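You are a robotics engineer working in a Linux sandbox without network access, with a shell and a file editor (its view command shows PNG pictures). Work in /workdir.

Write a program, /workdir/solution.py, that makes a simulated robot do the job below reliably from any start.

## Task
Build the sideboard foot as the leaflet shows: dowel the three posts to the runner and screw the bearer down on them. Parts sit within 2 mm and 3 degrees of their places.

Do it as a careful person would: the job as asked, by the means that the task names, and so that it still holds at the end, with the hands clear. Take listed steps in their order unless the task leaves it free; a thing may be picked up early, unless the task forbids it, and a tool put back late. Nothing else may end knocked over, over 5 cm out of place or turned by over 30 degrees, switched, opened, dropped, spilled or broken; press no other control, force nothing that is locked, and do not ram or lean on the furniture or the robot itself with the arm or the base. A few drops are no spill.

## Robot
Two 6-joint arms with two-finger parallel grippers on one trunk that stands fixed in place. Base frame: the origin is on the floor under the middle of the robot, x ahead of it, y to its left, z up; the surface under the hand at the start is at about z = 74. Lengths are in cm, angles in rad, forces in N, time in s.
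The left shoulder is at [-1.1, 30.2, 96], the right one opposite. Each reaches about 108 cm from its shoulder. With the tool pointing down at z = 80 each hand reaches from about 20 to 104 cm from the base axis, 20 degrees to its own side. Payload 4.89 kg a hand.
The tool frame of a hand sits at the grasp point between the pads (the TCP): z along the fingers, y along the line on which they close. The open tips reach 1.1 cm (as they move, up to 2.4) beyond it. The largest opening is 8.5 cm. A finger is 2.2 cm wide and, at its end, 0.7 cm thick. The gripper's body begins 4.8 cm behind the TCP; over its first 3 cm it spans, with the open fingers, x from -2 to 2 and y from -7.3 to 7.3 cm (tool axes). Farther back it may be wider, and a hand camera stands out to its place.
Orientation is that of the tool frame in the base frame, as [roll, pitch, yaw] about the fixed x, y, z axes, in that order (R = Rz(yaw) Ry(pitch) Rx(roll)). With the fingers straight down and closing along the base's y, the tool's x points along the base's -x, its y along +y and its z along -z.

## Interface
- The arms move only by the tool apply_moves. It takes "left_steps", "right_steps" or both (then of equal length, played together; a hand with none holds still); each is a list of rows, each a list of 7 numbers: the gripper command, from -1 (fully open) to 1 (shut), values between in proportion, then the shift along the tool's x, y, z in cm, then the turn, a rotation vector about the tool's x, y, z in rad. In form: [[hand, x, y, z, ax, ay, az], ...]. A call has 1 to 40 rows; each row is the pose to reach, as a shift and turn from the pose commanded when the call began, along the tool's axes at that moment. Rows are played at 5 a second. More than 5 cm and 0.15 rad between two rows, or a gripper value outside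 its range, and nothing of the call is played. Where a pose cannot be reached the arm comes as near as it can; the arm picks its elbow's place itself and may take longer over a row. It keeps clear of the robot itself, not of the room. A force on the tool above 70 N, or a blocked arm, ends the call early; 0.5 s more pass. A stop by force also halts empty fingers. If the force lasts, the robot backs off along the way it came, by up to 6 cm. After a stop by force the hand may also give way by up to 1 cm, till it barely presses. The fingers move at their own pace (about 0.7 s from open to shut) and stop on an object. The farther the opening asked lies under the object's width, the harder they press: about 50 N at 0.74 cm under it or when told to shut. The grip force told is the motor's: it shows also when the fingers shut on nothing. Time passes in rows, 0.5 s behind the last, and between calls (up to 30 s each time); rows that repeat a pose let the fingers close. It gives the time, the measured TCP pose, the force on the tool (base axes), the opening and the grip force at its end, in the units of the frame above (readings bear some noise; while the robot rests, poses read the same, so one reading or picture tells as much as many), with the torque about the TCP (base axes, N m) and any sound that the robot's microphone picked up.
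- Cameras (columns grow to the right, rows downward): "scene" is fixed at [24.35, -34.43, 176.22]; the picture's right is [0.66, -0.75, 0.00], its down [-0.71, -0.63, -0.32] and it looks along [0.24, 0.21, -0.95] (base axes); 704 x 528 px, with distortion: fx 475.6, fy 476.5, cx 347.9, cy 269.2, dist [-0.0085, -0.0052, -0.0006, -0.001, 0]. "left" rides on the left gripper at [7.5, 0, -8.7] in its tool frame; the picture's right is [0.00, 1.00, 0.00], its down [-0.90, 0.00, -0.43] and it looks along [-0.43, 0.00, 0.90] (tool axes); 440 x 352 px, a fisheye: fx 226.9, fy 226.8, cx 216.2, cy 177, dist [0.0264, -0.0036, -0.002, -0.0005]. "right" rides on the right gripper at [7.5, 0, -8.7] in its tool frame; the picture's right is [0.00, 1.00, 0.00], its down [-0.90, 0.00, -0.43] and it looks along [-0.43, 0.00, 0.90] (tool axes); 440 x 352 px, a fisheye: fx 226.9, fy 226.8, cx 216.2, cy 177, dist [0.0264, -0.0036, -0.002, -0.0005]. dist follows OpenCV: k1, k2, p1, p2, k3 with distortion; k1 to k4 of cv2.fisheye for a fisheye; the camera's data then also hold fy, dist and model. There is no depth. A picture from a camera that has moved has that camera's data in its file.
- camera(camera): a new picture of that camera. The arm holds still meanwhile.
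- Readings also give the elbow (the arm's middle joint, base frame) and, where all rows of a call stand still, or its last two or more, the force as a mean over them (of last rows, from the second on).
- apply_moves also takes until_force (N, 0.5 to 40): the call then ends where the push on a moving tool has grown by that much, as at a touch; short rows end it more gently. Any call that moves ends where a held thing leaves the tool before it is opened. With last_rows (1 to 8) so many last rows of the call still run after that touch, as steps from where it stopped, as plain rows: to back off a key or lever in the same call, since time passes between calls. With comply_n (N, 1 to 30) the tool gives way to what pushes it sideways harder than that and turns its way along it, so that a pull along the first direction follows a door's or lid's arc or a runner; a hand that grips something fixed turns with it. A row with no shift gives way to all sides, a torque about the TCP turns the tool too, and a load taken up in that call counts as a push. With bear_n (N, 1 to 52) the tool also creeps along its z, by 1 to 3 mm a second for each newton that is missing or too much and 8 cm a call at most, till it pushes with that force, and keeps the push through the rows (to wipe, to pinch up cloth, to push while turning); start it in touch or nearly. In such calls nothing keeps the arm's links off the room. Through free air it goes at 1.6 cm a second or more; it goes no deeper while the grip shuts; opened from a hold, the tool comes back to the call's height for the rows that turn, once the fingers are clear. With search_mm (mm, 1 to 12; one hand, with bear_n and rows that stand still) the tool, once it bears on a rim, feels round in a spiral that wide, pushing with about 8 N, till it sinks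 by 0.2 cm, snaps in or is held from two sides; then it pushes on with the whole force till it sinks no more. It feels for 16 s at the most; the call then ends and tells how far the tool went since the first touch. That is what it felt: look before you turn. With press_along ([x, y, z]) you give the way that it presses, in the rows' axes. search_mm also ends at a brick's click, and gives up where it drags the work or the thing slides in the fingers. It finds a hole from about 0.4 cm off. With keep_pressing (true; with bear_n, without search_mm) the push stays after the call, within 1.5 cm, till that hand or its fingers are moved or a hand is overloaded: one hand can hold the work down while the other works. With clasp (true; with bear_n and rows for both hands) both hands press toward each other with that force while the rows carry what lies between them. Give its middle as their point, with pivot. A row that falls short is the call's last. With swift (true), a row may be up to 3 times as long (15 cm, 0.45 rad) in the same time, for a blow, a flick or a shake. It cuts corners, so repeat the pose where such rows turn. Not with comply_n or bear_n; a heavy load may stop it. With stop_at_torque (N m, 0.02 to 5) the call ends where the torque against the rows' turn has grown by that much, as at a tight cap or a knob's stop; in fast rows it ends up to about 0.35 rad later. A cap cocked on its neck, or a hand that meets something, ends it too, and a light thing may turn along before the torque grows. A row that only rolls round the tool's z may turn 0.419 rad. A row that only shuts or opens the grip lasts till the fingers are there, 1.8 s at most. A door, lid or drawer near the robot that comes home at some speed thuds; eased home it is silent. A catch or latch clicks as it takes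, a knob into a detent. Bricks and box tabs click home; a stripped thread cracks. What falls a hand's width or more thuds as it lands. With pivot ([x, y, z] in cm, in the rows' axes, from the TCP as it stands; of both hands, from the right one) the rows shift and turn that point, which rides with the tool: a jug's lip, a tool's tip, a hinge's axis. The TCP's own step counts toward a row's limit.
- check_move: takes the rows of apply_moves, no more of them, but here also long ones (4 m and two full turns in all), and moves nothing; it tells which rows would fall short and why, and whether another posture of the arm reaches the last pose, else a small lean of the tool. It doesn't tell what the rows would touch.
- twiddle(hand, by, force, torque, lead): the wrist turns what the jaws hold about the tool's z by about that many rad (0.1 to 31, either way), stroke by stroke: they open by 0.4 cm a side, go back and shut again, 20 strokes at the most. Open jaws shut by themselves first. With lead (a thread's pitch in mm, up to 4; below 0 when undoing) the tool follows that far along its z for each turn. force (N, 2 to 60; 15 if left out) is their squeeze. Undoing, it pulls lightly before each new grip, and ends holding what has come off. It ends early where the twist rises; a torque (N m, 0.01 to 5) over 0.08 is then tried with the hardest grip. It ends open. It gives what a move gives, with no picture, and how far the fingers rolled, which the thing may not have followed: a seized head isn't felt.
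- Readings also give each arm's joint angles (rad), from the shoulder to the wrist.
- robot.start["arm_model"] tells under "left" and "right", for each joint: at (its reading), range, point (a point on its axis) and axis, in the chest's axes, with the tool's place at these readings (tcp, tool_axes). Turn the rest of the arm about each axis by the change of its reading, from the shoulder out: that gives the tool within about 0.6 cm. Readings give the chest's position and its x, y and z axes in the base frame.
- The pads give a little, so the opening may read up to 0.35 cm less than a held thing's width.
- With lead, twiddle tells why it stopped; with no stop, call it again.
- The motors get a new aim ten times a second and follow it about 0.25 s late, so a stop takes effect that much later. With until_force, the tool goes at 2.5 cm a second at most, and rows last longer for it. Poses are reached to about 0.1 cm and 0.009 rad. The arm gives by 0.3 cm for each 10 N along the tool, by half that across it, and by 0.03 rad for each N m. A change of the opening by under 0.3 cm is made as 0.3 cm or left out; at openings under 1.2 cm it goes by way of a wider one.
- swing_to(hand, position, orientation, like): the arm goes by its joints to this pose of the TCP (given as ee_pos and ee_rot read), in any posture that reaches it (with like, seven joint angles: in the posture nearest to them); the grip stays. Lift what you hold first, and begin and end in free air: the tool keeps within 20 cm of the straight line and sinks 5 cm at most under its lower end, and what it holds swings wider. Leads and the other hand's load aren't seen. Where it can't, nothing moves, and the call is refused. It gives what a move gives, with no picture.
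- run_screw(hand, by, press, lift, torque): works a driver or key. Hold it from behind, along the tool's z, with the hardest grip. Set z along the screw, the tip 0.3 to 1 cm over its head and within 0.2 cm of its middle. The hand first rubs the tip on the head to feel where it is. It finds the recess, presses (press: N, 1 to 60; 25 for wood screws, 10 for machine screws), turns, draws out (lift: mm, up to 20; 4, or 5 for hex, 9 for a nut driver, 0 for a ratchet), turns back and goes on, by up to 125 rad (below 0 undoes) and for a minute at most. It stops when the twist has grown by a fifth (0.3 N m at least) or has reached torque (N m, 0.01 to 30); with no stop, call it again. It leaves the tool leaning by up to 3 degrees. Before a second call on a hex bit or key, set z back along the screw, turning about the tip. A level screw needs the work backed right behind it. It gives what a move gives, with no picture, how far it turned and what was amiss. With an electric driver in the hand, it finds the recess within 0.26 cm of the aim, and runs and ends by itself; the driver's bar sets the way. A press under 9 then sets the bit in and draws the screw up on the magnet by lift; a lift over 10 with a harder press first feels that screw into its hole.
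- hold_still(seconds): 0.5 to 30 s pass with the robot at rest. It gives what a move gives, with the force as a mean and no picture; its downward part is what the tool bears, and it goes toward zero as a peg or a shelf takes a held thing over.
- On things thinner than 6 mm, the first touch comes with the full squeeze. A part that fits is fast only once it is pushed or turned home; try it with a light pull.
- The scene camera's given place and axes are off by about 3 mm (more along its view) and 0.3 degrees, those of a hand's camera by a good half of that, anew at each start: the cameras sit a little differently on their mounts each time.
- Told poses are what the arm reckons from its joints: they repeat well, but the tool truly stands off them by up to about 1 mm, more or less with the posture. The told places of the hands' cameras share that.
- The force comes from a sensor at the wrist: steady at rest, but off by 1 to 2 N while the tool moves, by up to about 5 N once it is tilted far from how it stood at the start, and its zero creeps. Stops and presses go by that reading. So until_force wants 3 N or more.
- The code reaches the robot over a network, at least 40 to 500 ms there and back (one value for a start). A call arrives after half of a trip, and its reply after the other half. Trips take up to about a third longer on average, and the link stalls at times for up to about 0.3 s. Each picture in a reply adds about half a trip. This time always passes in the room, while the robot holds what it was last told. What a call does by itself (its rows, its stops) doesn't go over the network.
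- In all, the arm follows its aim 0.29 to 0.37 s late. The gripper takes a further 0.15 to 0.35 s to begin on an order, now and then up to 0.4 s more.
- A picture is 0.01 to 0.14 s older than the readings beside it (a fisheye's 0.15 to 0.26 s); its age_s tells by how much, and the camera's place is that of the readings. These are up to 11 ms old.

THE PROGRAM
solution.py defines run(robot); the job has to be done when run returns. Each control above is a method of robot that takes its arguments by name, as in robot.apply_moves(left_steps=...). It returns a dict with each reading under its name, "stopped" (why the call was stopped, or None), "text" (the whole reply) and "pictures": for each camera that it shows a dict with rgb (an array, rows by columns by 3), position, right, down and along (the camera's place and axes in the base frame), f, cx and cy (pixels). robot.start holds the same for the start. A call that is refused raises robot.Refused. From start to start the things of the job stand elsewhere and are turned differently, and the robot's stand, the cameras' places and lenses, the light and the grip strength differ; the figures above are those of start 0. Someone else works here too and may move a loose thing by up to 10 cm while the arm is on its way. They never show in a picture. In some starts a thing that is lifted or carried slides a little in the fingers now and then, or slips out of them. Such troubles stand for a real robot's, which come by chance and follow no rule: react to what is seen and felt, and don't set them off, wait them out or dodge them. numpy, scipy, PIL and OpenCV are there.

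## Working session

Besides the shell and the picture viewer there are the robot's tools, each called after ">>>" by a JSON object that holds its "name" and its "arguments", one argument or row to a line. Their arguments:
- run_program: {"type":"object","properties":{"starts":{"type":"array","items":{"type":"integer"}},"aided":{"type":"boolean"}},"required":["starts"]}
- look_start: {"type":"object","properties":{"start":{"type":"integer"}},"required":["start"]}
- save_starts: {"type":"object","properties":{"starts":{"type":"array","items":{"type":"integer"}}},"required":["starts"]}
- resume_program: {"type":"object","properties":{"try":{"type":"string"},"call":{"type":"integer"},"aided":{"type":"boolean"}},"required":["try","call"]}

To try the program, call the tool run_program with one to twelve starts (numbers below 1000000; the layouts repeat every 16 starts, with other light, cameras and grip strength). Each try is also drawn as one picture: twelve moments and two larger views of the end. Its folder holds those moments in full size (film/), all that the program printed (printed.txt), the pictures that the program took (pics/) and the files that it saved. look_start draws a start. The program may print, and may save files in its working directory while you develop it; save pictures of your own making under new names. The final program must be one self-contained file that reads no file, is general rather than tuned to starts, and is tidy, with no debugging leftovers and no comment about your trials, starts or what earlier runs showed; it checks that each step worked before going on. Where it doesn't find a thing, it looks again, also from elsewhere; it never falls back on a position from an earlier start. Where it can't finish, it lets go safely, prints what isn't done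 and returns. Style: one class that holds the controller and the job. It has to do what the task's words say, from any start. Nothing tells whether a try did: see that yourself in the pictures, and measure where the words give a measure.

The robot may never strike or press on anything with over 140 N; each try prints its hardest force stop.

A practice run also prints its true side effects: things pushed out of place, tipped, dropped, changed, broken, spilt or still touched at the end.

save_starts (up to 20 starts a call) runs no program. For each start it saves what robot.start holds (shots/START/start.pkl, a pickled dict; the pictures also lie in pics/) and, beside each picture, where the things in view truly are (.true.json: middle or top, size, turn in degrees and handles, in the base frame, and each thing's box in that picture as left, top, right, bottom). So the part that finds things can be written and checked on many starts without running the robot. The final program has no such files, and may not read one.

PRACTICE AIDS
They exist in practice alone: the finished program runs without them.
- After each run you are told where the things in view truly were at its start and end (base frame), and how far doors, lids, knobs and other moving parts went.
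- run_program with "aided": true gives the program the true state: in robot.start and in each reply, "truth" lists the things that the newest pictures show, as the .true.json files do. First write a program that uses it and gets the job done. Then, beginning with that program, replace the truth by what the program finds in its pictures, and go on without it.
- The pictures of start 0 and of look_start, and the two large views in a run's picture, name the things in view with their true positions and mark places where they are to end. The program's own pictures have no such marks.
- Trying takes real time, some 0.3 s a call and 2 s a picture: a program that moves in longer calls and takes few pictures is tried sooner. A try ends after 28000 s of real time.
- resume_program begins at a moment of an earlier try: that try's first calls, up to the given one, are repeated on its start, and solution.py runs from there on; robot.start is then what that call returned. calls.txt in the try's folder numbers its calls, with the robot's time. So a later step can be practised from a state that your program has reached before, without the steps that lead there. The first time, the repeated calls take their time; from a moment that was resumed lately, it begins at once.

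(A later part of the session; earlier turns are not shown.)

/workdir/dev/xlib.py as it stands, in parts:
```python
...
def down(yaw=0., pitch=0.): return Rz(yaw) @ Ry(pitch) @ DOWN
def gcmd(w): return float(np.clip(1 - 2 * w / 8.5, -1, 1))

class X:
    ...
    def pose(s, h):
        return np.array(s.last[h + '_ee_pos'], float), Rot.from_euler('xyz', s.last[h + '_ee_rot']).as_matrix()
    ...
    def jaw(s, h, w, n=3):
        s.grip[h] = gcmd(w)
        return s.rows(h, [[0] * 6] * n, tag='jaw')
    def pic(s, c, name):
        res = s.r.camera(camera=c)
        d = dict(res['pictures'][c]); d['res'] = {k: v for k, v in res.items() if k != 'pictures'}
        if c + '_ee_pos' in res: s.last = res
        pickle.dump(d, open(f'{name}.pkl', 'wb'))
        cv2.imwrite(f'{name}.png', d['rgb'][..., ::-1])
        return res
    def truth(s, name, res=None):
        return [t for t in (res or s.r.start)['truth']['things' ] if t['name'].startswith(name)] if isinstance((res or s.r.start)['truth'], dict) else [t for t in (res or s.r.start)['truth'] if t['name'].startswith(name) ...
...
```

```bash
cd /workdir/runs/002_start6; ls . pics film; head -c 5000 printed.txt; cat calls.txt | head -20; cat > /workdir/dev/mont.py <<'E'
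import sys,cv2,numpy as np
out=sys.argv[1]; cols=int(sys.argv[2]); sc=float(sys.argv[3]); fs=sys.argv[4:]
ims=[]
for f in fs:
    im=cv2.imread(f); 
    im=cv2.resize(im,(int(440*sc),int(352*sc)),interpolation=cv2.INTER_CUBIC)
    cv2.putText(im,f.split('/')[-1][:-4],(4,14),0,0.5,(0,255,255),1); ims.append(im)
while len(ims)%cols: ims.append(ims[0]*0)
cv2.imwrite(out,np.vstack([np.hstack(ims[i:i+cols]) for i in range(0,len(ims),cols)]))
E
python3 /workdir/dev/mont.py /workdir/pics/a.png 2 2 leaf?.png;  python3 /workdir/dev/mont.py /workdir/pics/b.png 3 1.4 runner?.png bearer?.png post[013].png; python3 /workdir/dev/mont.py /workdir/pics/c.png 3 1.5 stand?.png drv?.png under.png
```

```text
.:
bearer0.pkl
bearer0.png
bearer1.pkl
bearer1.png
bearer2.pkl
bearer2.png
calls.txt
drv0.pkl
drv0.png
drv1.pkl
drv1.png
film
film.png
leaf0.pkl
leaf0.png
leaf1.pkl
leaf1.png
leaf2.pkl
leaf2.png
leaf3.pkl
leaf3.png
pics
post0.pkl
post0.png
post1.pkl
post1.png
post2.pkl
post2.png
post3.pkl
post3.png
printed.txt
runner0.pkl
runner0.png
runner1.pkl
runner1.png
runner2.pkl
runner2.png
sc.pkl
sc.png
solution.py
stand0.pkl
stand0.png
stand1.pkl
stand1.png
stand2.pkl
stand2.png
under.pkl
under.png

film:
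00_0s.png
01_7s.png
02_13s.png
03_20s.png
04_26s.png
05_32s.png
06_43s.png
07_49s.png
08_56s.png
09_64s.png
10_64s.png
11_64s.png

pics:
000_left.json
000_left.png
000_right.json
000_right.png
000_scene.json
000_scene.png
003_left.json
003_left.png
006_left.json
006_left.png
008_left.json
008_left.png
010_left.json
010_left.png
014_left.json
014_left.png
016_left.json
016_left.png
019_left.json
019_left.png
022_left.json
022_left.png
025_left.json
025_left.png
027_left.json
027_left.png
032_left.json
032_left.png
034_left.json
034_left.png
037_left.json
037_left.png
039_left.json
039_left.png
043_right.json
043_right.png
045_right.json
045_right.png
048_right.json
048_right.png
051_right.json
051_right.png
055_right.json
055_right.png
059_right.json
059_right.png
060_scene.json
060_scene.png
<class 'list'> [{'name': 'foot runner', 'centre': [49.5, -1.3, 75.3], 'size': [36.0, 5.0, 2.6], 'yaw': -87.0, 'tilt': 180, 'foot_top_z': [74.0, 76.6]}, {'name': 'wide post', 'centre': [30.9, 25.4, 77.0], 'size': [6.0, 5.6, 3.6], 'yaw': -166.0, 'tilt': 90, 'foot_top_z': [74.0, 80.0]}, {'name': 'narrow post', 'centre': [41.7, 15.8, 77.0], 'size': [6.0, 4.0, 3.6], 'yaw': 145.0, 'tilt': 90, 'foot_top_z': [74.0, 80.0]}, {'name': 'wide post', 'centre': [56.5, 22.8, 77.0], 'size': [6.0, 5.6, 3.6], 'yaw': -152.0, 'tilt': 90, 'foot_top_z': [74.0, 80.0]}, {'name': 'foot bearer', 'centre': [29.8, -4.4, 74.9], 'size': [
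['Refused', 'start']
move t 1.7 left [49.97, -0.08, 108.02] [3.141, 0.002, -3.14] F [0.0, 0.6, -0.7] T [-0.06, 0.01, -0.01] w 8.52 g 0.0 stop None []
t: 1.7
left_ee_pos: [49.97, -0.08, 108.02]
left_ee_rot: [3.141, 0.002, -3.14]
left_ft_force: [0.0, 0.6, -0.7]
left_ft_torque: [-0.06, 0.01, -0.01]
left_width: 8.52
left_grip_force: 0.0
left_joint angles: [0.543, 0.248, 0.0, 1.45, 1.7, 1.573, 0.543]
left_elbow: [14.59, 36.02, 137.2]
right_ee_pos: [53.08, -48.26, 99.55]
right_ee_rot: [-3.142, 0.0, -3.141]
right_ft_force: [0.6, -0.1, 0.0]
right_ft_torque: [0.01, 0.08, -0.01]
right_width: 8.52
right_grip_force: 0.0
right_joint angles: [-0.419, -0.017, 0.0, 1.974, 1.957, 1.571, -0.419]
right_elbow: [5.6, -41.0, 138.51]
left joints allow a turn about the tool's z of: [3.491, -2.443]
chest position: [-0.0, -0.0, 96.01]
chest axes: [[1.0, 0.0, 0.0], [0.0, 1.0, 0.0], [0.0, 0.0, 1.0]]
dict_keys(['stopped', 'text', 't', 'left_ee_pos', 'left_ee_rot', 'left_ft_force', 'left_ft_torque', 'left_width', 'left_grip_force', 'left_joint angles', 'left_elbow', 'right_ee_pos', 'right_ee_rot', 'right_ft_force', 'right_ft_torque', 'right_width', 'right_grip_force', 'right_joint angles', 'right_elbow', "left joints allow a turn about the tool's z of", 'chest position', 'chest axes', 'truth', 'pictures'])
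move t 4.4 left [74.99, 15.72, 100.16] [3.14, 0.447, 3.14] F [-0.5, 0.9, -1.2] T [-0.11, -0.12, -0.07] w 8.52 g 0.1 stop None []
move t 6.7 left [74.91, -2.3, 100.27] [-3.136, 0.45, -3.139] F [0.0, 1.3, -1.8] T [-0.14, -0.07, -0.12] w 8.52 g 0.0 stop None []
move t 8.7 left [67.99, -2.3, 90.31] [3.138, 0.45, 3.14] F [-0.1, 1.0, -1.4] T [-0.1, -0.09, -0.1] w 8.52 g 0.1 stop None []
move t 11.0 left [67.86, 15.72, 90.16] [3.138, 0.45, 3.14] F [-0.5, 0.9, -1.8] T [-0.07, -0.17, -0.1] w 8.52 g 0.1 stop None []
taken
dict_keys(['stopped', 'text', 'taken', 'truth', 'pictures'])
move t 13.4 left [45.03, 0.04, 100.11] [-3.14, 0.007, -3.14] F [0.0, 0.3, -1.0] T [-0.04, 0.02, -0.03] w 8.52 g 0.1 stop None []
move t 15.8 left [48.75, 11.17, 81.72] [-3.136, -0.003, -3.095] F [-0.2, 0.4, -0.1] T [-0.04, -0.02, 0.0] w 8.52 g 0.0 stop None []
move t 17.8 left [49.57, -1.35, 81.77] [3.139, -0.002, -3.086] F [-0.1, 0.5, -0.3] T [-0.04, 0.0, -0.01] w 8.52 g 0.1 stop None []
move t 19.9 left [50.15, -13.75, 81.78] [3.137, -0.002, -3.086] F [-0.1, 0.5, -0.7] T [-0.05, -0.03, -0.01] w 8.52 g 0.1 stop None []
move t 21.5 left [49.56, -1.26, 90.23] [-3.136, 0.004, 3.14] F [-0.8, -0.1, -1.0] T [0.04, -0.12, 0.0] w 8.52 g 0.1 stop None []
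move t 23.9 left [35.03, -16.82, 80.48] [3.14, -0.002, -3.04] F [-0.3, 0.2, -0.2] T [0.0, -0.05, -0.02] w 8.52 g 0.1 stop None []
move t 25.9 left [33.75, -4.45, 80.37] [3.142, -0.002, -3.032] F [0.3, 0.2, -0.6] T [0.01, 0.02, -0.03] w 8.52 g 0.0 stop None []
move t 28.0 left [32.57, 8.02, 80.37] [3.14, 0.0, -3.042] F [-0.4, -0.1, -0.6] T [0.03, -0.06, 0.0] w 8.52 g 0.0 stop None []
move t 29.6 left [34.71, 10.67, 94.96] [3.141, -0.002, -3.14] F [-0.5, 0.4, -1.0] T [-0.01, -0.09, -0.03] w 8.52 g 0.1 stop None []
move t 31.8 left [56.56, 22.83, 95.03] [3.141, 0.0, -2.65] F [-0.6, -0.3, -0.7] T [0.05, -0.07, -0.01] w 8.52 g 0.0 stop None []
move t 33.5 left [56.49, 22.73, 85.0] [3.141, 0.002, -2.65] F [-0.2, 0.0, -0.3] T [0.03, -0.02, 0.0] w 8.52 g 0.1 stop None []
move t 35.2 left [56.58, 22.84, 78.53] [-3.141, 0.002, -2.658] F [-0.3, 0.1, -0.7] T [-0.02, -0.05, -0.01] w 8.52 g 0.0 stop None []
jaw t 37.5 left [56.59, 22.82, 78.57] [-3.141, 0.0, -2.658] F [-0.8, 0.5, 2.3] T [-0.04, -0.06, -0.04] w 5.59 g 53.4 stop None []
move t 39.9 left [56.44, 22.81, 100.01] [-3.14, 0.002, -2.65] F [-0.6, 0.5, -2.0] T [-0.02, -0.07, -0.03] w 5.59 g 53.5 stop None []
move t 43.4 left [49.97, 5.08, 110.01] [-1.639, -0.004, -3.142] F [2.2, 1.7, -2.0] T [-0.1, 0.05, -0.45] w 5.59 g 53.5 stop None []
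move t 45.1 right [40.0, -39.98, 104.95] [-3.14, 0.003, 3.141] F [0.5, 0.1, -0.7] T [0.01, 0.07, 0.0] w 8.52 g 0.1 stop None []
move t 47.5 right [37.58, -32.68, 84.08] [-3.142, -0.002, 2.601] F [0.2, 0.1, 0.5] T [0.01, 0.02, 0.0] w 8.52 g 0.2 stop None []
move t 49.2 right [35.11, -31.85, 83.43] [3.14, 0.354, 2.601] F [0.4, -0.1, -0.2] T [0.02, 0.04, -0.03] w 8.52 g 0.1 stop None []
move t 51.2 right [39.85, -34.91, 105.08] [-3.136, 0.004, 3.142] F [-0.1, 0.4, -0.3] T [-0.06, -0.02, 0.0] w 8.52 g 0.0 stop None []
move t 53.8 right [47.7, -26.91 1.7 s apply_moves
2 4.4 s apply_moves
3 4.5 s camera
4 6.7 s apply_moves
5 6.8 s camera
6 8.7 s apply_moves
7 8.8 s camera
8 11.0 s apply_moves
9 11.1 s camera
10 13.4 s apply_moves
11 15.8 s apply_moves
12 15.8 s camera
13 17.8 s apply_moves
14 17.9 s camera
15 19.9 s apply_moves
16 20.0 s camera
17 21.5 s apply_moves
18 23.9 s apply_moves
19 23.9 s camera
20 25.9 s apply_moves
```

View /workdir/pics/a.png

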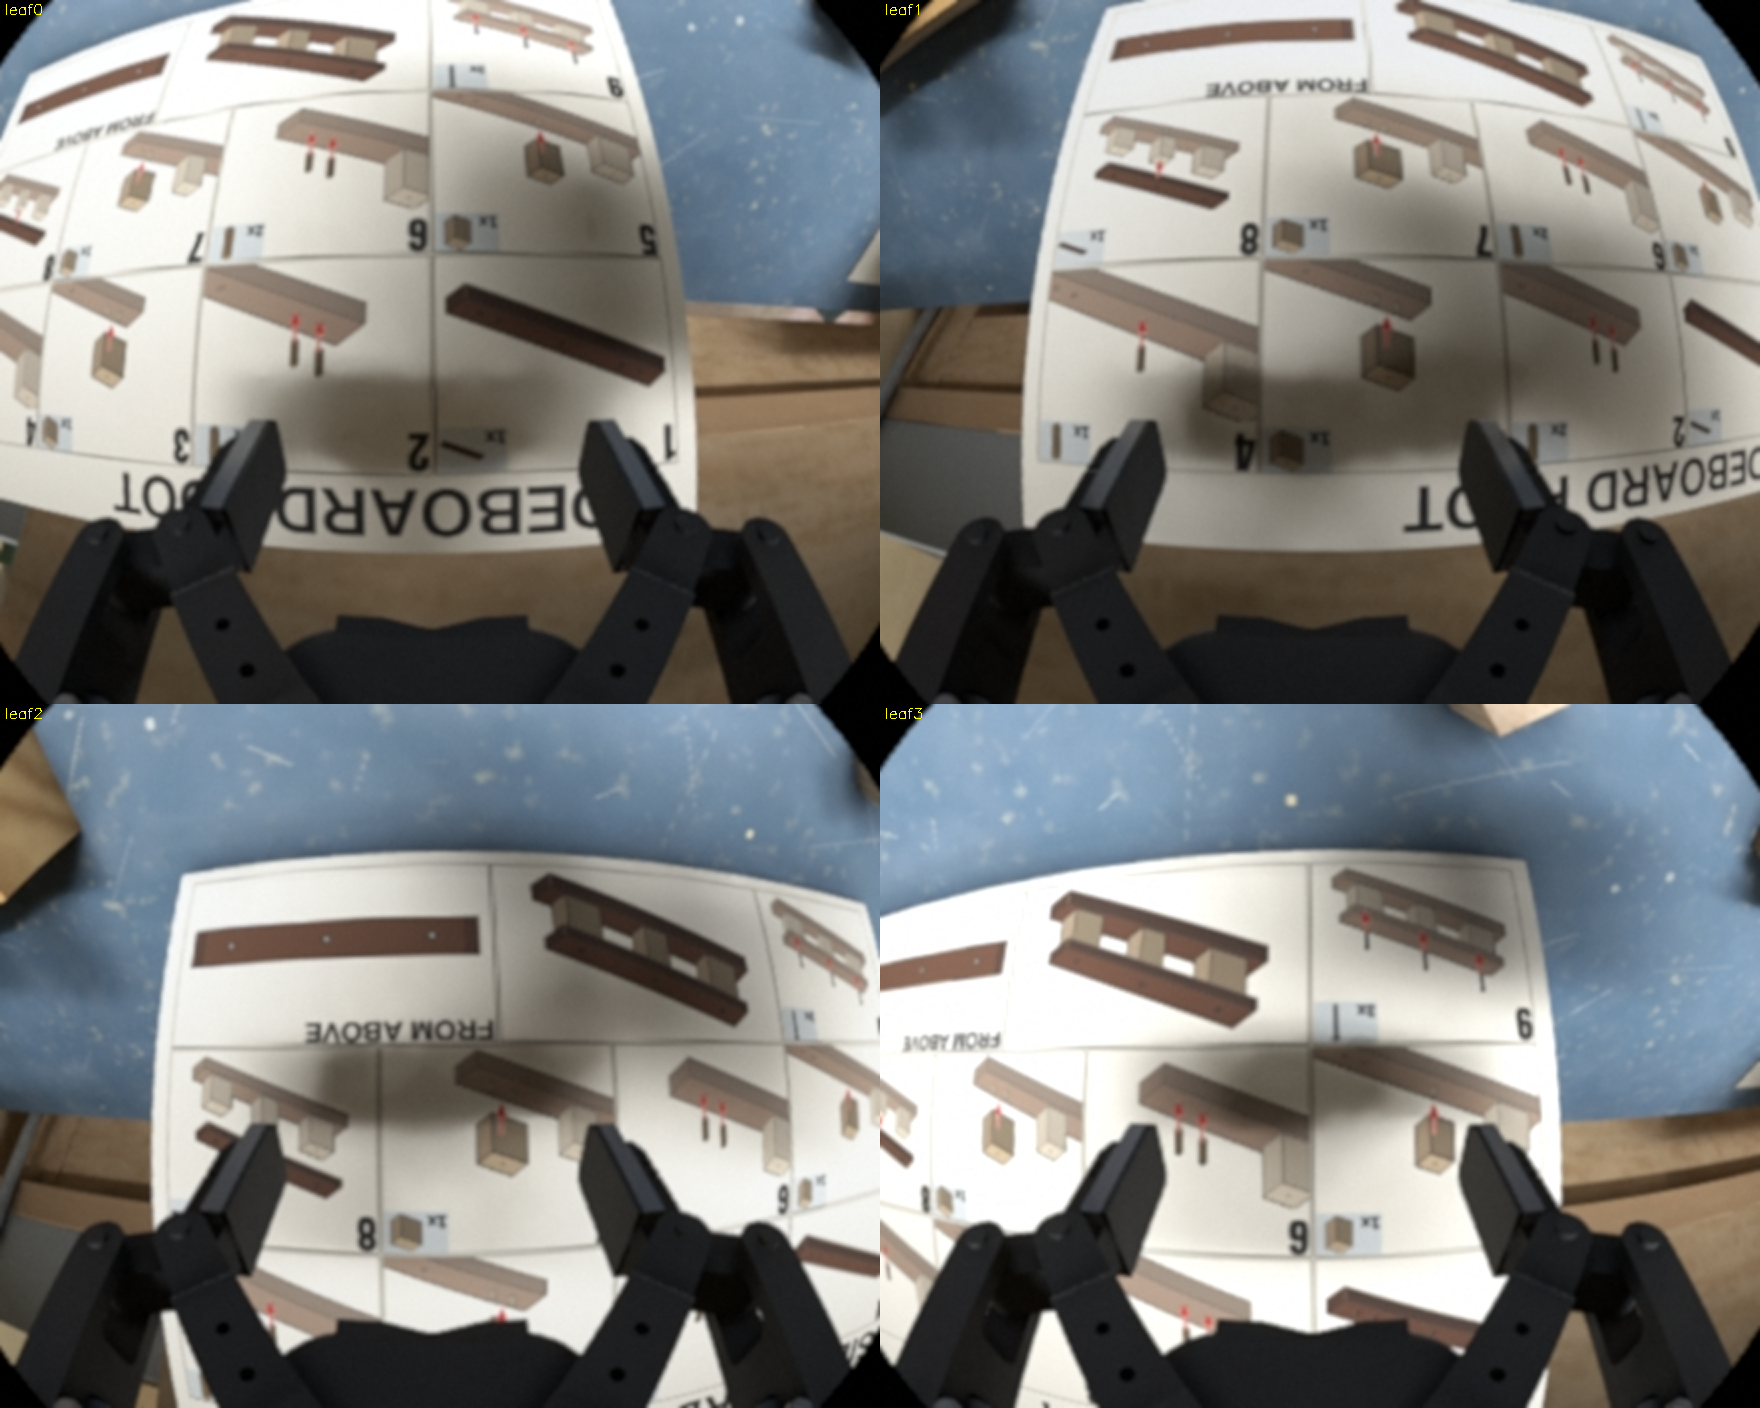

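View /workdir/pics/b.png

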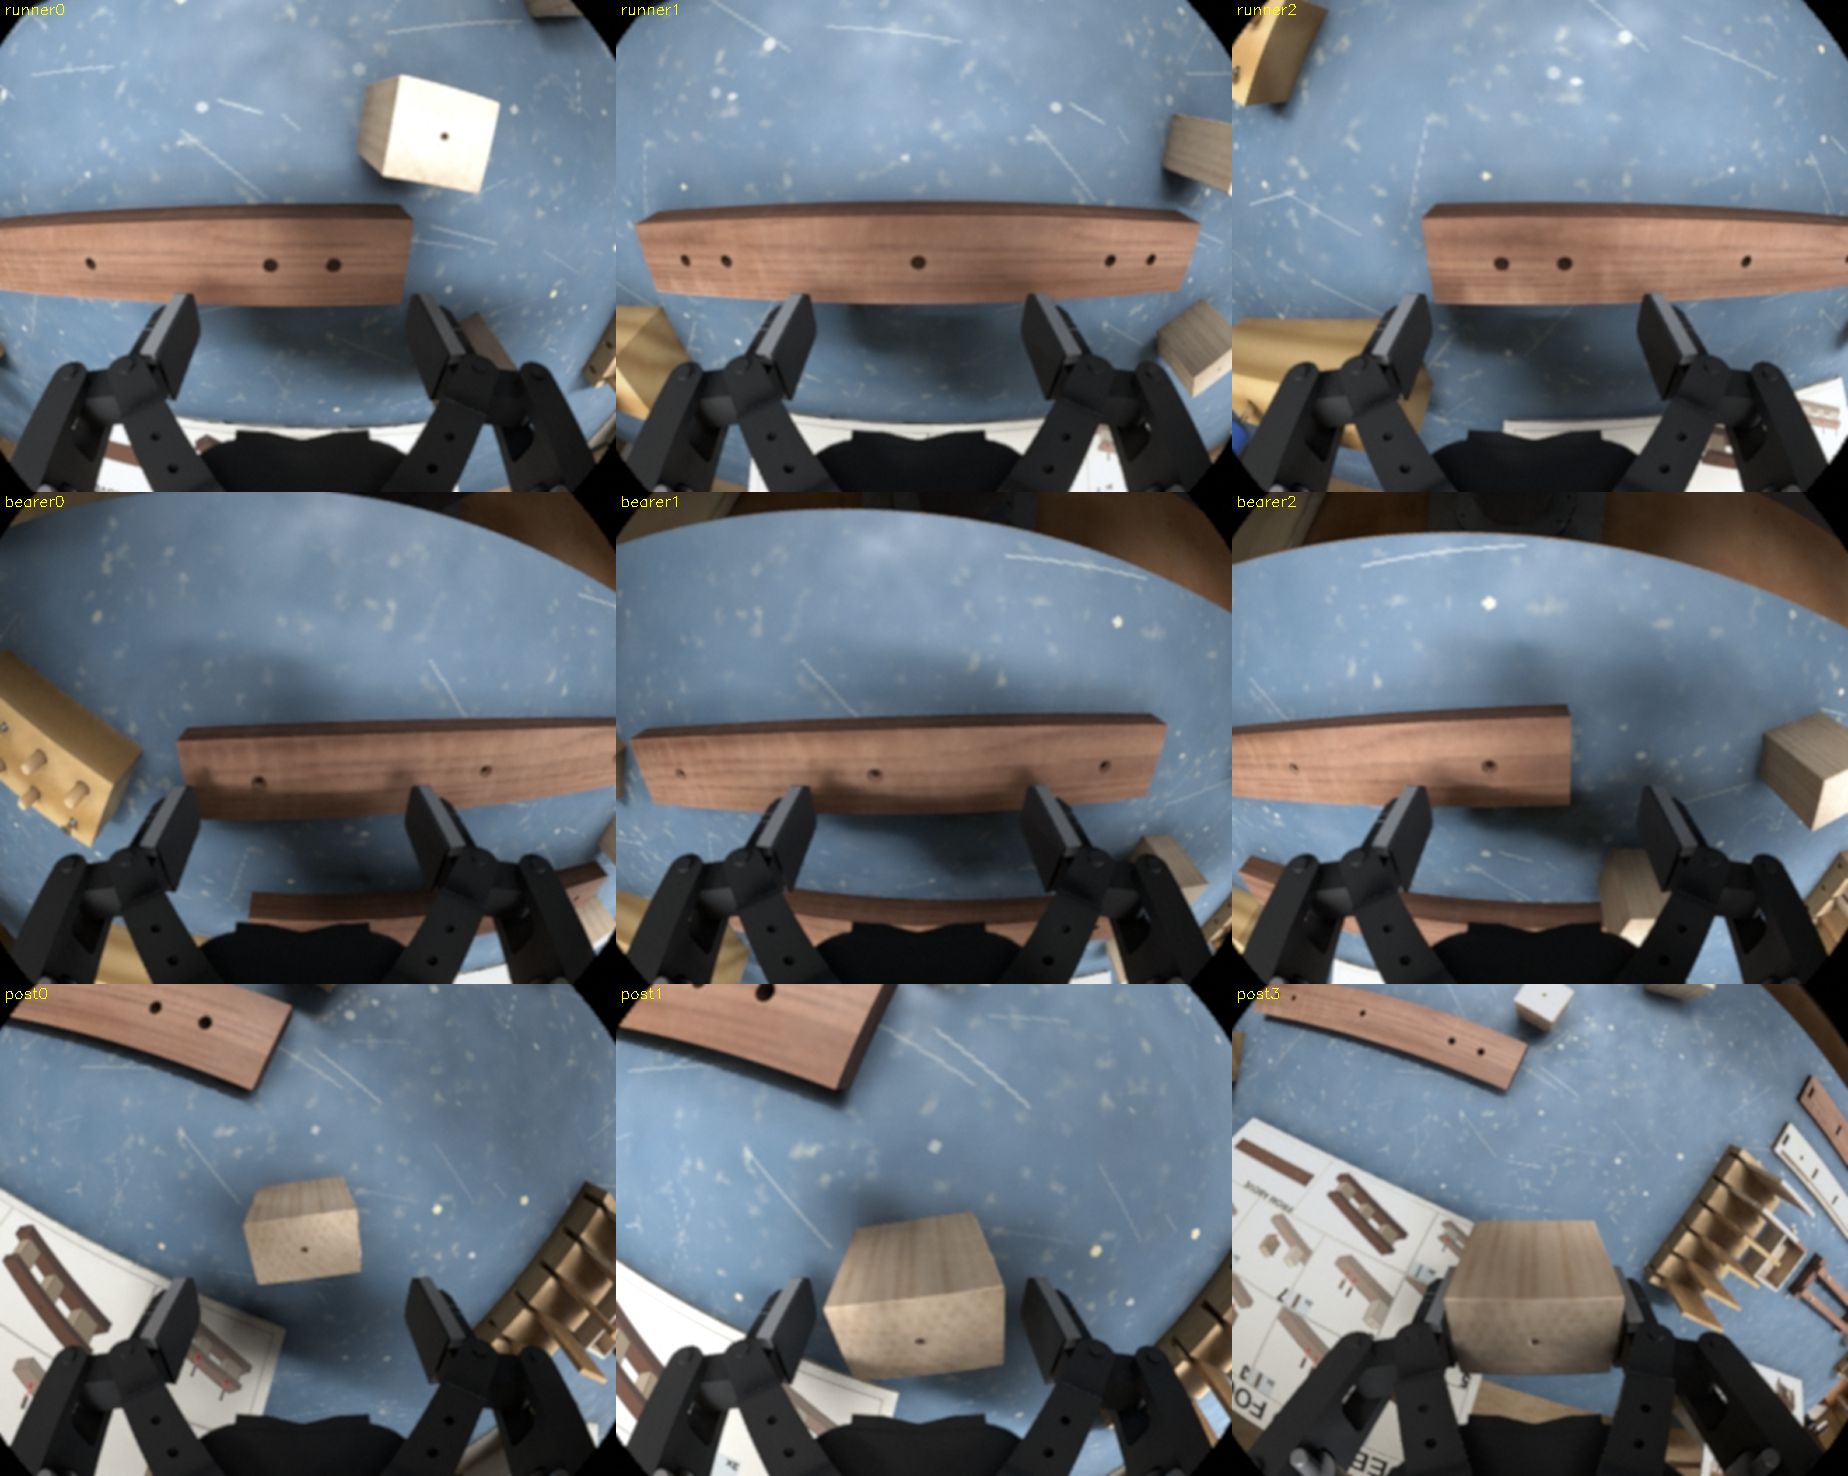

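View /workdir/pics/c.png

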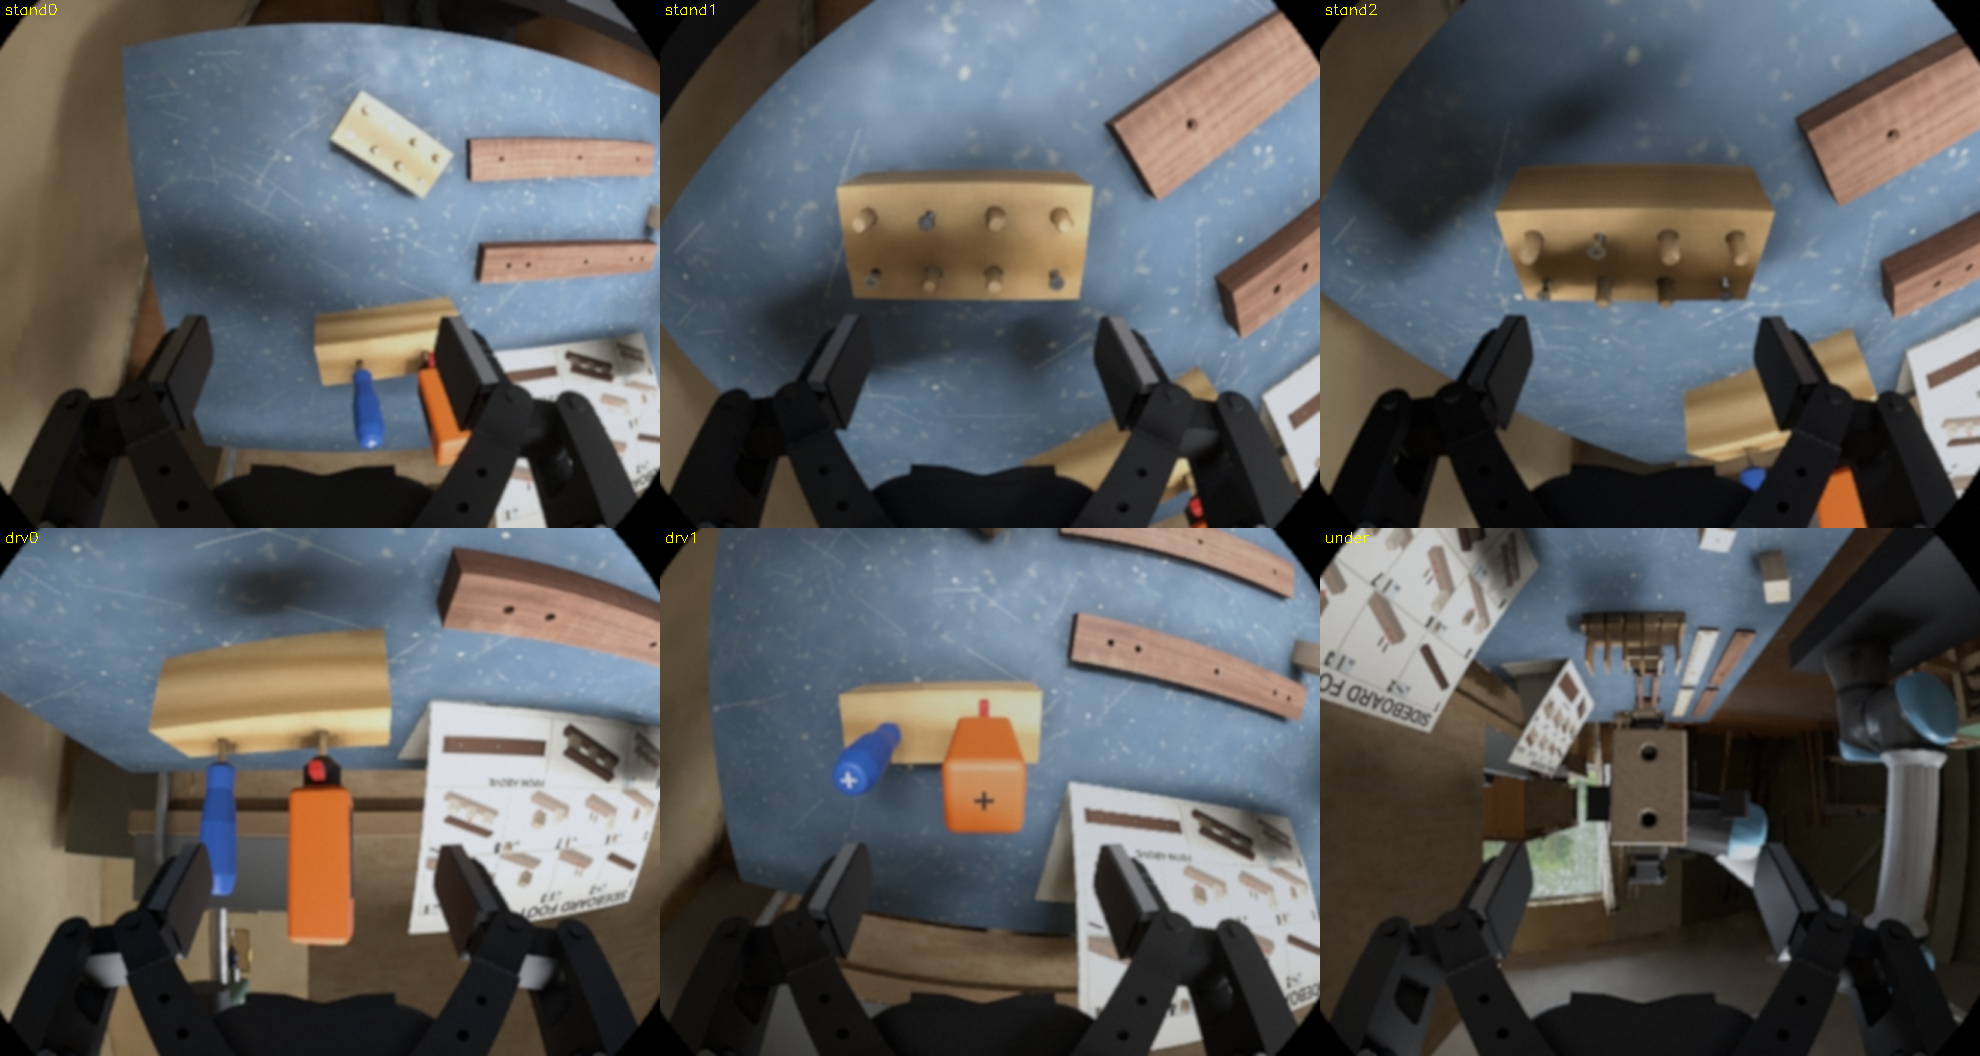

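```bash
cd /workdir; cat > dev/cam0.py <<'E'
import numpy as np, cv2, pickle
from scipy.spatial.transform import Rotation as Rot
class Cam:
    def __init__(s,d):
        s.d=d; s.rgb=d['rgb']; s.p=np.array(d['position'],float); 
        R=np.array([d['right'],d['down'],d['along']],float).T
        u,_,vt=np.linalg.svd(R); s.R=u@vt
        s.f=np.array([d['f'],d['fy']]); s.c=np.array([d['cx'],d['cy']]); s.k=np.array(d['dist'])
    def proj(s,P):
        q=(np.atleast_2d(P)-s.p)@s.R; r=np.hypot(q[:,0],q[:,1])+1e-12; th=np.arctan2(r,q[:,2]); t2=th*th; k=s.k
        td=th*(1+t2*(k[0]+t2*(k[1]+t2*(k[2]+t2*k[3]))))
        return q[:,:2]*(td/r)[:,None]*s.f+s.c
    def ray(s,uv):
        x=(np.atleast_2d(uv)-s.c)/s.f; td=np.hypot(x[:,0],x[:,1])+1e-12; th=td.copy(); k=s.k
        for _ in range(6):
            t2=th*th; th=td/(1+t2*(k[0]+t2*(k[1]+t2*(k[2]+t2*k[3]))))
        return np.c_[x*(np.sin(th)/td)[:,None],np.cos(th)]@s.R.T
    def onz(s,uv,z):
        r=s.ray(uv); return s.p+r*((z-s.p[2])/r[:,2])[:,None]
    def ortho(s,c,u,v,w,h,res):
        a=np.arange(-w/2,w/2,res)+res/2; b=np.arange(-h/2,h/2,res)+res/2
        A,B=np.meshgrid(a,b); P=np.array(c)+A[...,None]*np.array(u)+B[...,None]*np.array(v)
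        uv=s.proj(P.reshape(-1,3)).reshape(*A.shape,2).astype(np.float32)
        return cv2.remap(s.rgb,uv[...,0],uv[...,1],cv2.INTER_CUBIC)
def load(f): return Cam(pickle.load(open(f,'rb')))
E
cat > dev/m1.py <<'E'
import sys; sys.path.insert(0,'/workdir/dev')
from cam0 import *
D='/workdir/runs/002_start6/'
rows=[]
for name,c,yaw,z in [('runner',[49.5,-1.3],-87,76.6),('bearer',[34.8,-6.5],-82,75.8)]:
  a=np.radians(yaw); u=np.array([np.cos(a),np.sin(a),0]); v=np.array([np.sin(a),-np.cos(a),0])
  for i in range(3):
    C=load(D+f'{name}{i}.pkl'); o=C.ortho([*c,z],u,v,40,7,0.025); rows.append(o)
    g=cv2.GaussianBlur(o.astype(np.float32)[...,0],(0,0),2); bg=cv2.medianBlur(o[...,0],91).astype(np.float32)
    m=((g/bg<(0.6 if name=='runner' else 0.8))).astype(np.uint8); m[:90]=0; m[-90:]=0
    n,l,st,ce=cv2.connectedComponentsWithStats(m)
    print(name,i,[(round((ce[k,0]+.5)*.025-20,2),round((ce[k,1]+.5)*.025-3.5,2),round(2*np.sqrt(st[k,4]/np.pi)*.025,2)) for k in range(1,n) if st[k,4]>60 and st[k,4]<1500])
cv2.imwrite('/workdir/pics/a.png',np.vstack(rows)[...,::-1])
E
python3 dev/m1.py | sed 's/np.float64//g'
```

```text
runner 0 [((-14.02), (-0.0), (0.68)), ((-10.87), (-0.0), (0.66)), ((-0.13), (-0.03), (0.61))]
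runner 1 [((10.78), (-0.05), (0.64)), ((13.93), (-0.07), (0.63)), ((-10.72), (0.01), (0.67)), ((0.04), (-0.03), (0.66)), ((-13.88), (0.02), (0.64))]
runner 2 [((10.95), (-0.05), (0.69)), ((14.1), (-0.07), (0.67)), ((0.16), (-0.02), (0.64)), ((-10.56), (-0.06), (0.31))]
bearer 0 [((4.29), (-0.98), (0.72)), ((16.46), (-0.79), (0.97)), ((18.18), (-1.09), (0.42)), ((19.4), (0.4), (0.98)), ((0.16), (0.01), (0.72)), ((-12.13), (0.05), (0.27)), ((12.49), (0.06), (0.64)), ((5.35), (0.16), (0.36)), ((16.85), (0.17), (0.23)), ((15.2), (0.6), (0.41))]
bearer 1 [((-8.02), (-1.07), (0.5)), ((3.98), (-0.97), (0.72)), ((19.71), (-0.1), (0.57)), ((-12.27), (-0.02), (0.72)), ((0.04), (0.08), (0.61)), ((12.31), (0.07), (0.61)), ((17.59), (1.14), (0.42))]
bearer 2 [((-16.65), (-1.08), (0.29)), ((-8.65), (-1.2), (0.24)), ((-12.46), (-0.01), (0.66)), ((-0.24), (0.07), (0.57))]/workdir/dev/m1.py:10: RuntimeWarning: divide by zero encountered in divide
  m=((g/bg<(0.6 if name=='runner' else 0.8))).astype(np.uint8); m[:90]=0; m[-90:]=0
/workdir/dev/m1.py:10: RuntimeWarning: invalid value encountered in divide
  m=((g/bg<(0.6 if name=='runner' else 0.8))).astype(np.uint8); m[:90]=0; m[-90:]=0
```

View /workdir/pics/a.png

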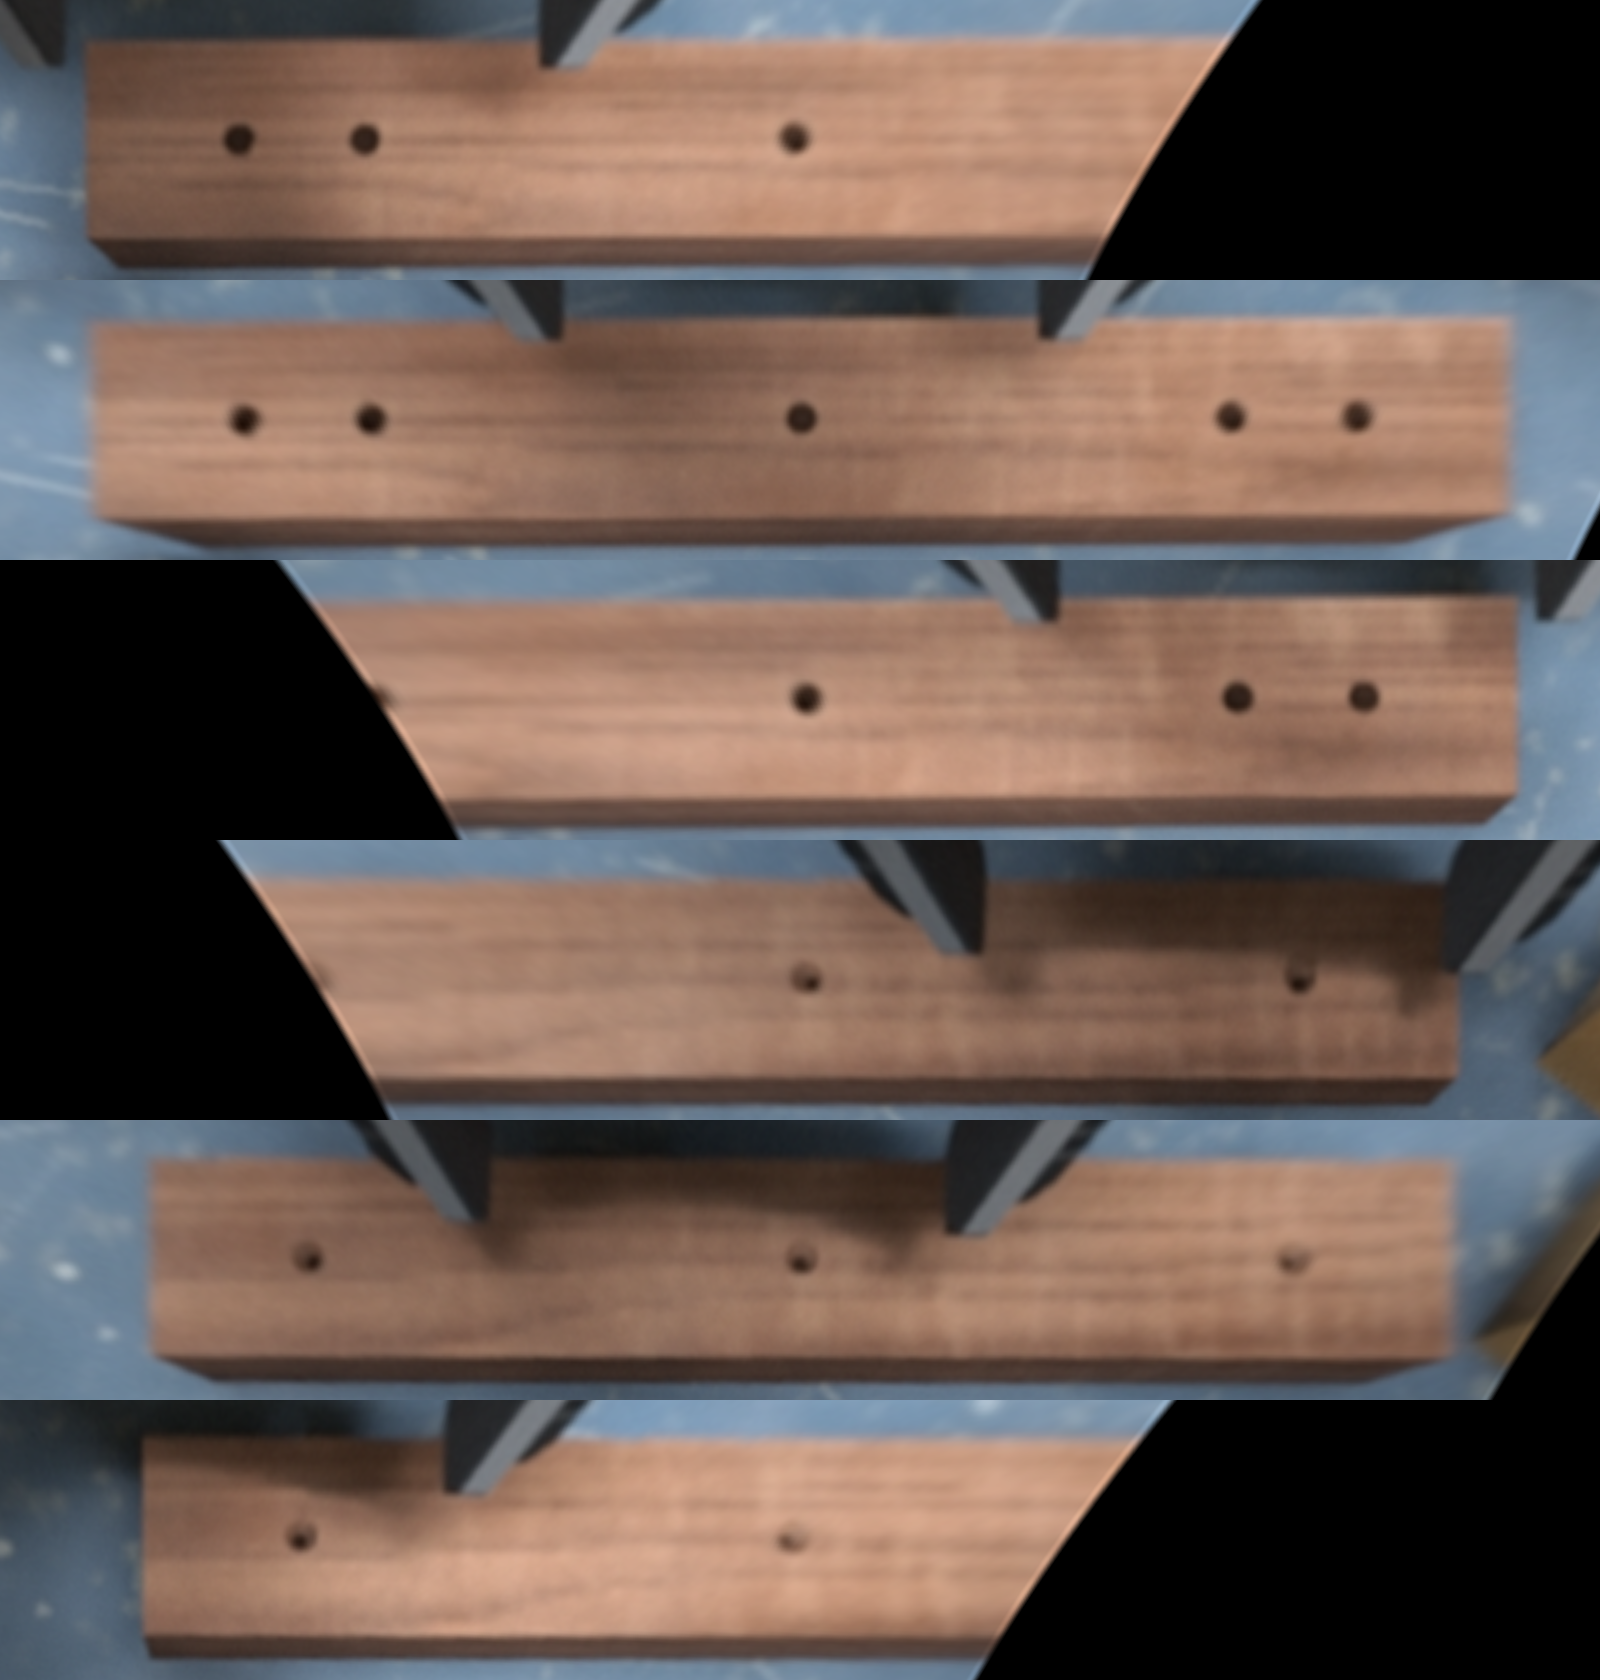

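```bash
cd /workdir; cat > dev/xlib2.py <<'E'
class Y(X):
    """tracks the commanded pose"""
    def __init__(s, robot):
        super().__init__(robot); s.cmd = {h: X.pose(s, h) for h in s.grip}
    def note(s, res, tag='', h=None):
        s.last = res
        if h:
            p, R = X.pose(s, h); pc, Rc = s.cmd[h]
            print(f"{tag:8s} t{res['t']} {h[0]}", res[h+'_ee_pos'], 'e', np.round(p - pc, 2), np.round(Rot.from_matrix(R @ Rc.T).as_rotvec() * 1000).astype(int), 'F', res[h+'_ft_force'], 'T', res[h+'_ft_torque'], 'w', res[h+'_width'], 'g', res[h+'_grip_force'], res['stopped'] or '')
            for l in res['text'].split('\n'):
                if not l.startswith(('t:', 'left_', 'right_', 'chest', 'left joints', 'right joints')) or 'mean' in l: print('      |', l)
        return res
    def move(s, h, p, R=None, w=None, step=4., hold=0, tag='move', **kw):
        p0, R0 = s.cmd[h]
        if R is None: R = R0
        if w is not None: s.grip[h] = gcmd(w)
        d = R0.T @ (np.array(p, float) - p0); rv = Rot.from_matrix(R0.T @ R).as_rotvec()
        n = int(max(1, np.ceil(np.linalg.norm(d) / step), np.ceil(np.linalg.norm(rv) / 0.13)))
        rows = [[s.grip[h], *map(float, d * (i + 1) / n), *map(float, rv * (i + 1) / n)] for i in range(n)]
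        rows += [rows[-1]] * hold
        s.cmd[h] = (np.array(p, float), R)
        res = s.note(s.r.apply_moves(**{h + '_steps': rows}, **kw), tag, h)
        if res['stopped'] or 'bear_n' in kw: s.sync(h)
        return res
    def sync(s, h): s.cmd[h] = X.pose(s, h)
    def rel(s, h, d, **kw): return s.move(h, s.cmd[h][0] + np.array(d, float), **kw)
    def fine(s, h, p, R, n=2):
        for i in range(n):
            pm, Rm = X.pose(s, h); pc, Rc = s.cmd[h]
            s.move(h, pc + np.array(p) - pm, R @ Rm.T @ Rc, hold=1, tag='fine')
            pm, Rm = X.pose(s, h); print('      fine err', np.round(pm - p, 2), np.round(Rot.from_matrix(Rm @ R.T).as_rotvec() * 1000))
E
cat > dev/x2.py <<'E'
def run(robot):
    x = Y(robot)
    ru = x.truth('foot runner')[0]
    c = np.array(ru['centre']); a = np.radians(ru['yaw']); u = np.array([np.cos(a), np.sin(a), 0]); yr = a + np.pi / 2
    dow = x.truth('wooden dowel')
    x.move('left', [45, 35, 105], down())
    x.move('right', [40, -25, 100], down())
    H = 'right'
    for i, (k, dy) in enumerate([(0, 0), (0, 1.2), (0, -1.2), (-12.5, 0), (-12.5, 1.2), (-12.5, -1.2), (12.5, 0)]):
        x.move(H, c + k * u + [0, 0, 9], down(yr + dy), hold=2); x.pic(H, f'cal{i}')
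    p = c + [0, 0, 9]
    x.move(H, p, down(yr), hold=2)
    for d in [0.03, 0.03, 0.03, 0.03, -0.03, -0.03, -0.03, -0.03, -0.03]:
        x.rel(H, [d, d, 0], hold=1)
    for j, k in enumerate([-14.1, -10.9]):
        d = np.array(dow[j]['centre']); yd = np.radians(dow[j]['yaw'] + 90)
        x.move(H, [d[0], d[1], 86], down(yd), w=2.4, hold=2); x.pic(H, f'd{j}a')
        x.move(H, [d[0], d[1], 80.6], down(yd), step=1.5, hold=1); x.fine(H, [d[0], d[1], 80.6], down(yd), 1); x.pic(H, f'd{j}b')
        x.jaw(H, 0); x.pic(H, f'd{j}c')
        x.rel(H, [0, 0, 1.0], step=.5, hold=1)
        x.rel(H, [0, 0, 4], step=1, hold=2); x.pic(H, f'd{j}d')
        t = c + k * u
        x.move(H, [t[0], t[1], 85], down(yr), hold=2); x.pic(H, f'd{j}e')
        x.move(H, [t[0], t[1], 81.3], down(yr), step=1, hold=1); x.fine(H, [t[0], t[1], 81.3], down(yr), 2); x.pic(H, f'd{j}f')
        x.rel(H, [0, 0, -1.2], step=.1, until_force=4, tag='touch'); x.pic(H, f'd{j}g')
        x.move(H, x.cmd[H][0], hold=5, bear_n=15, search_mm=4, tag='search'); x.pic(H, f'd{j}h')
        x.move(H, x.cmd[H][0], hold=8, bear_n=30, tag='bear30')
        x.move(H, x.cmd[H][0], hold=8, bear_n=45, tag='bear45'); r = x.pic(H, f'd{j}i'); print(x.truth('wooden', r), x.truth('foot runner', r))
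        x.jaw(H, 2.4); x.rel(H, [0, 0, 5], step=1, hold=2); r = x.pic(H, f'd{j}j'); print(x.truth('wooden', r))
    x.move(H, [40, -35, 100], down())
    H = 'left'
    P = x.truth('wide post')[0]['centre']
    x.move(H, [P[0], P[1], 90], down(), hold=2); x.pic(H, 'p0')
    t = c - 12.5 * u
    x.move(H, [t[0], t[1], 90], down(yr), hold=2); x.pic(H, 'p1')
    x.move(H, [t[0], t[1], 84], down(yr), hold=2); x.pic(H, 'p2')
E
cat dev/xlib.py dev/xlib2.py dev/x2.py > solution.py
```

```text
(no output)
```

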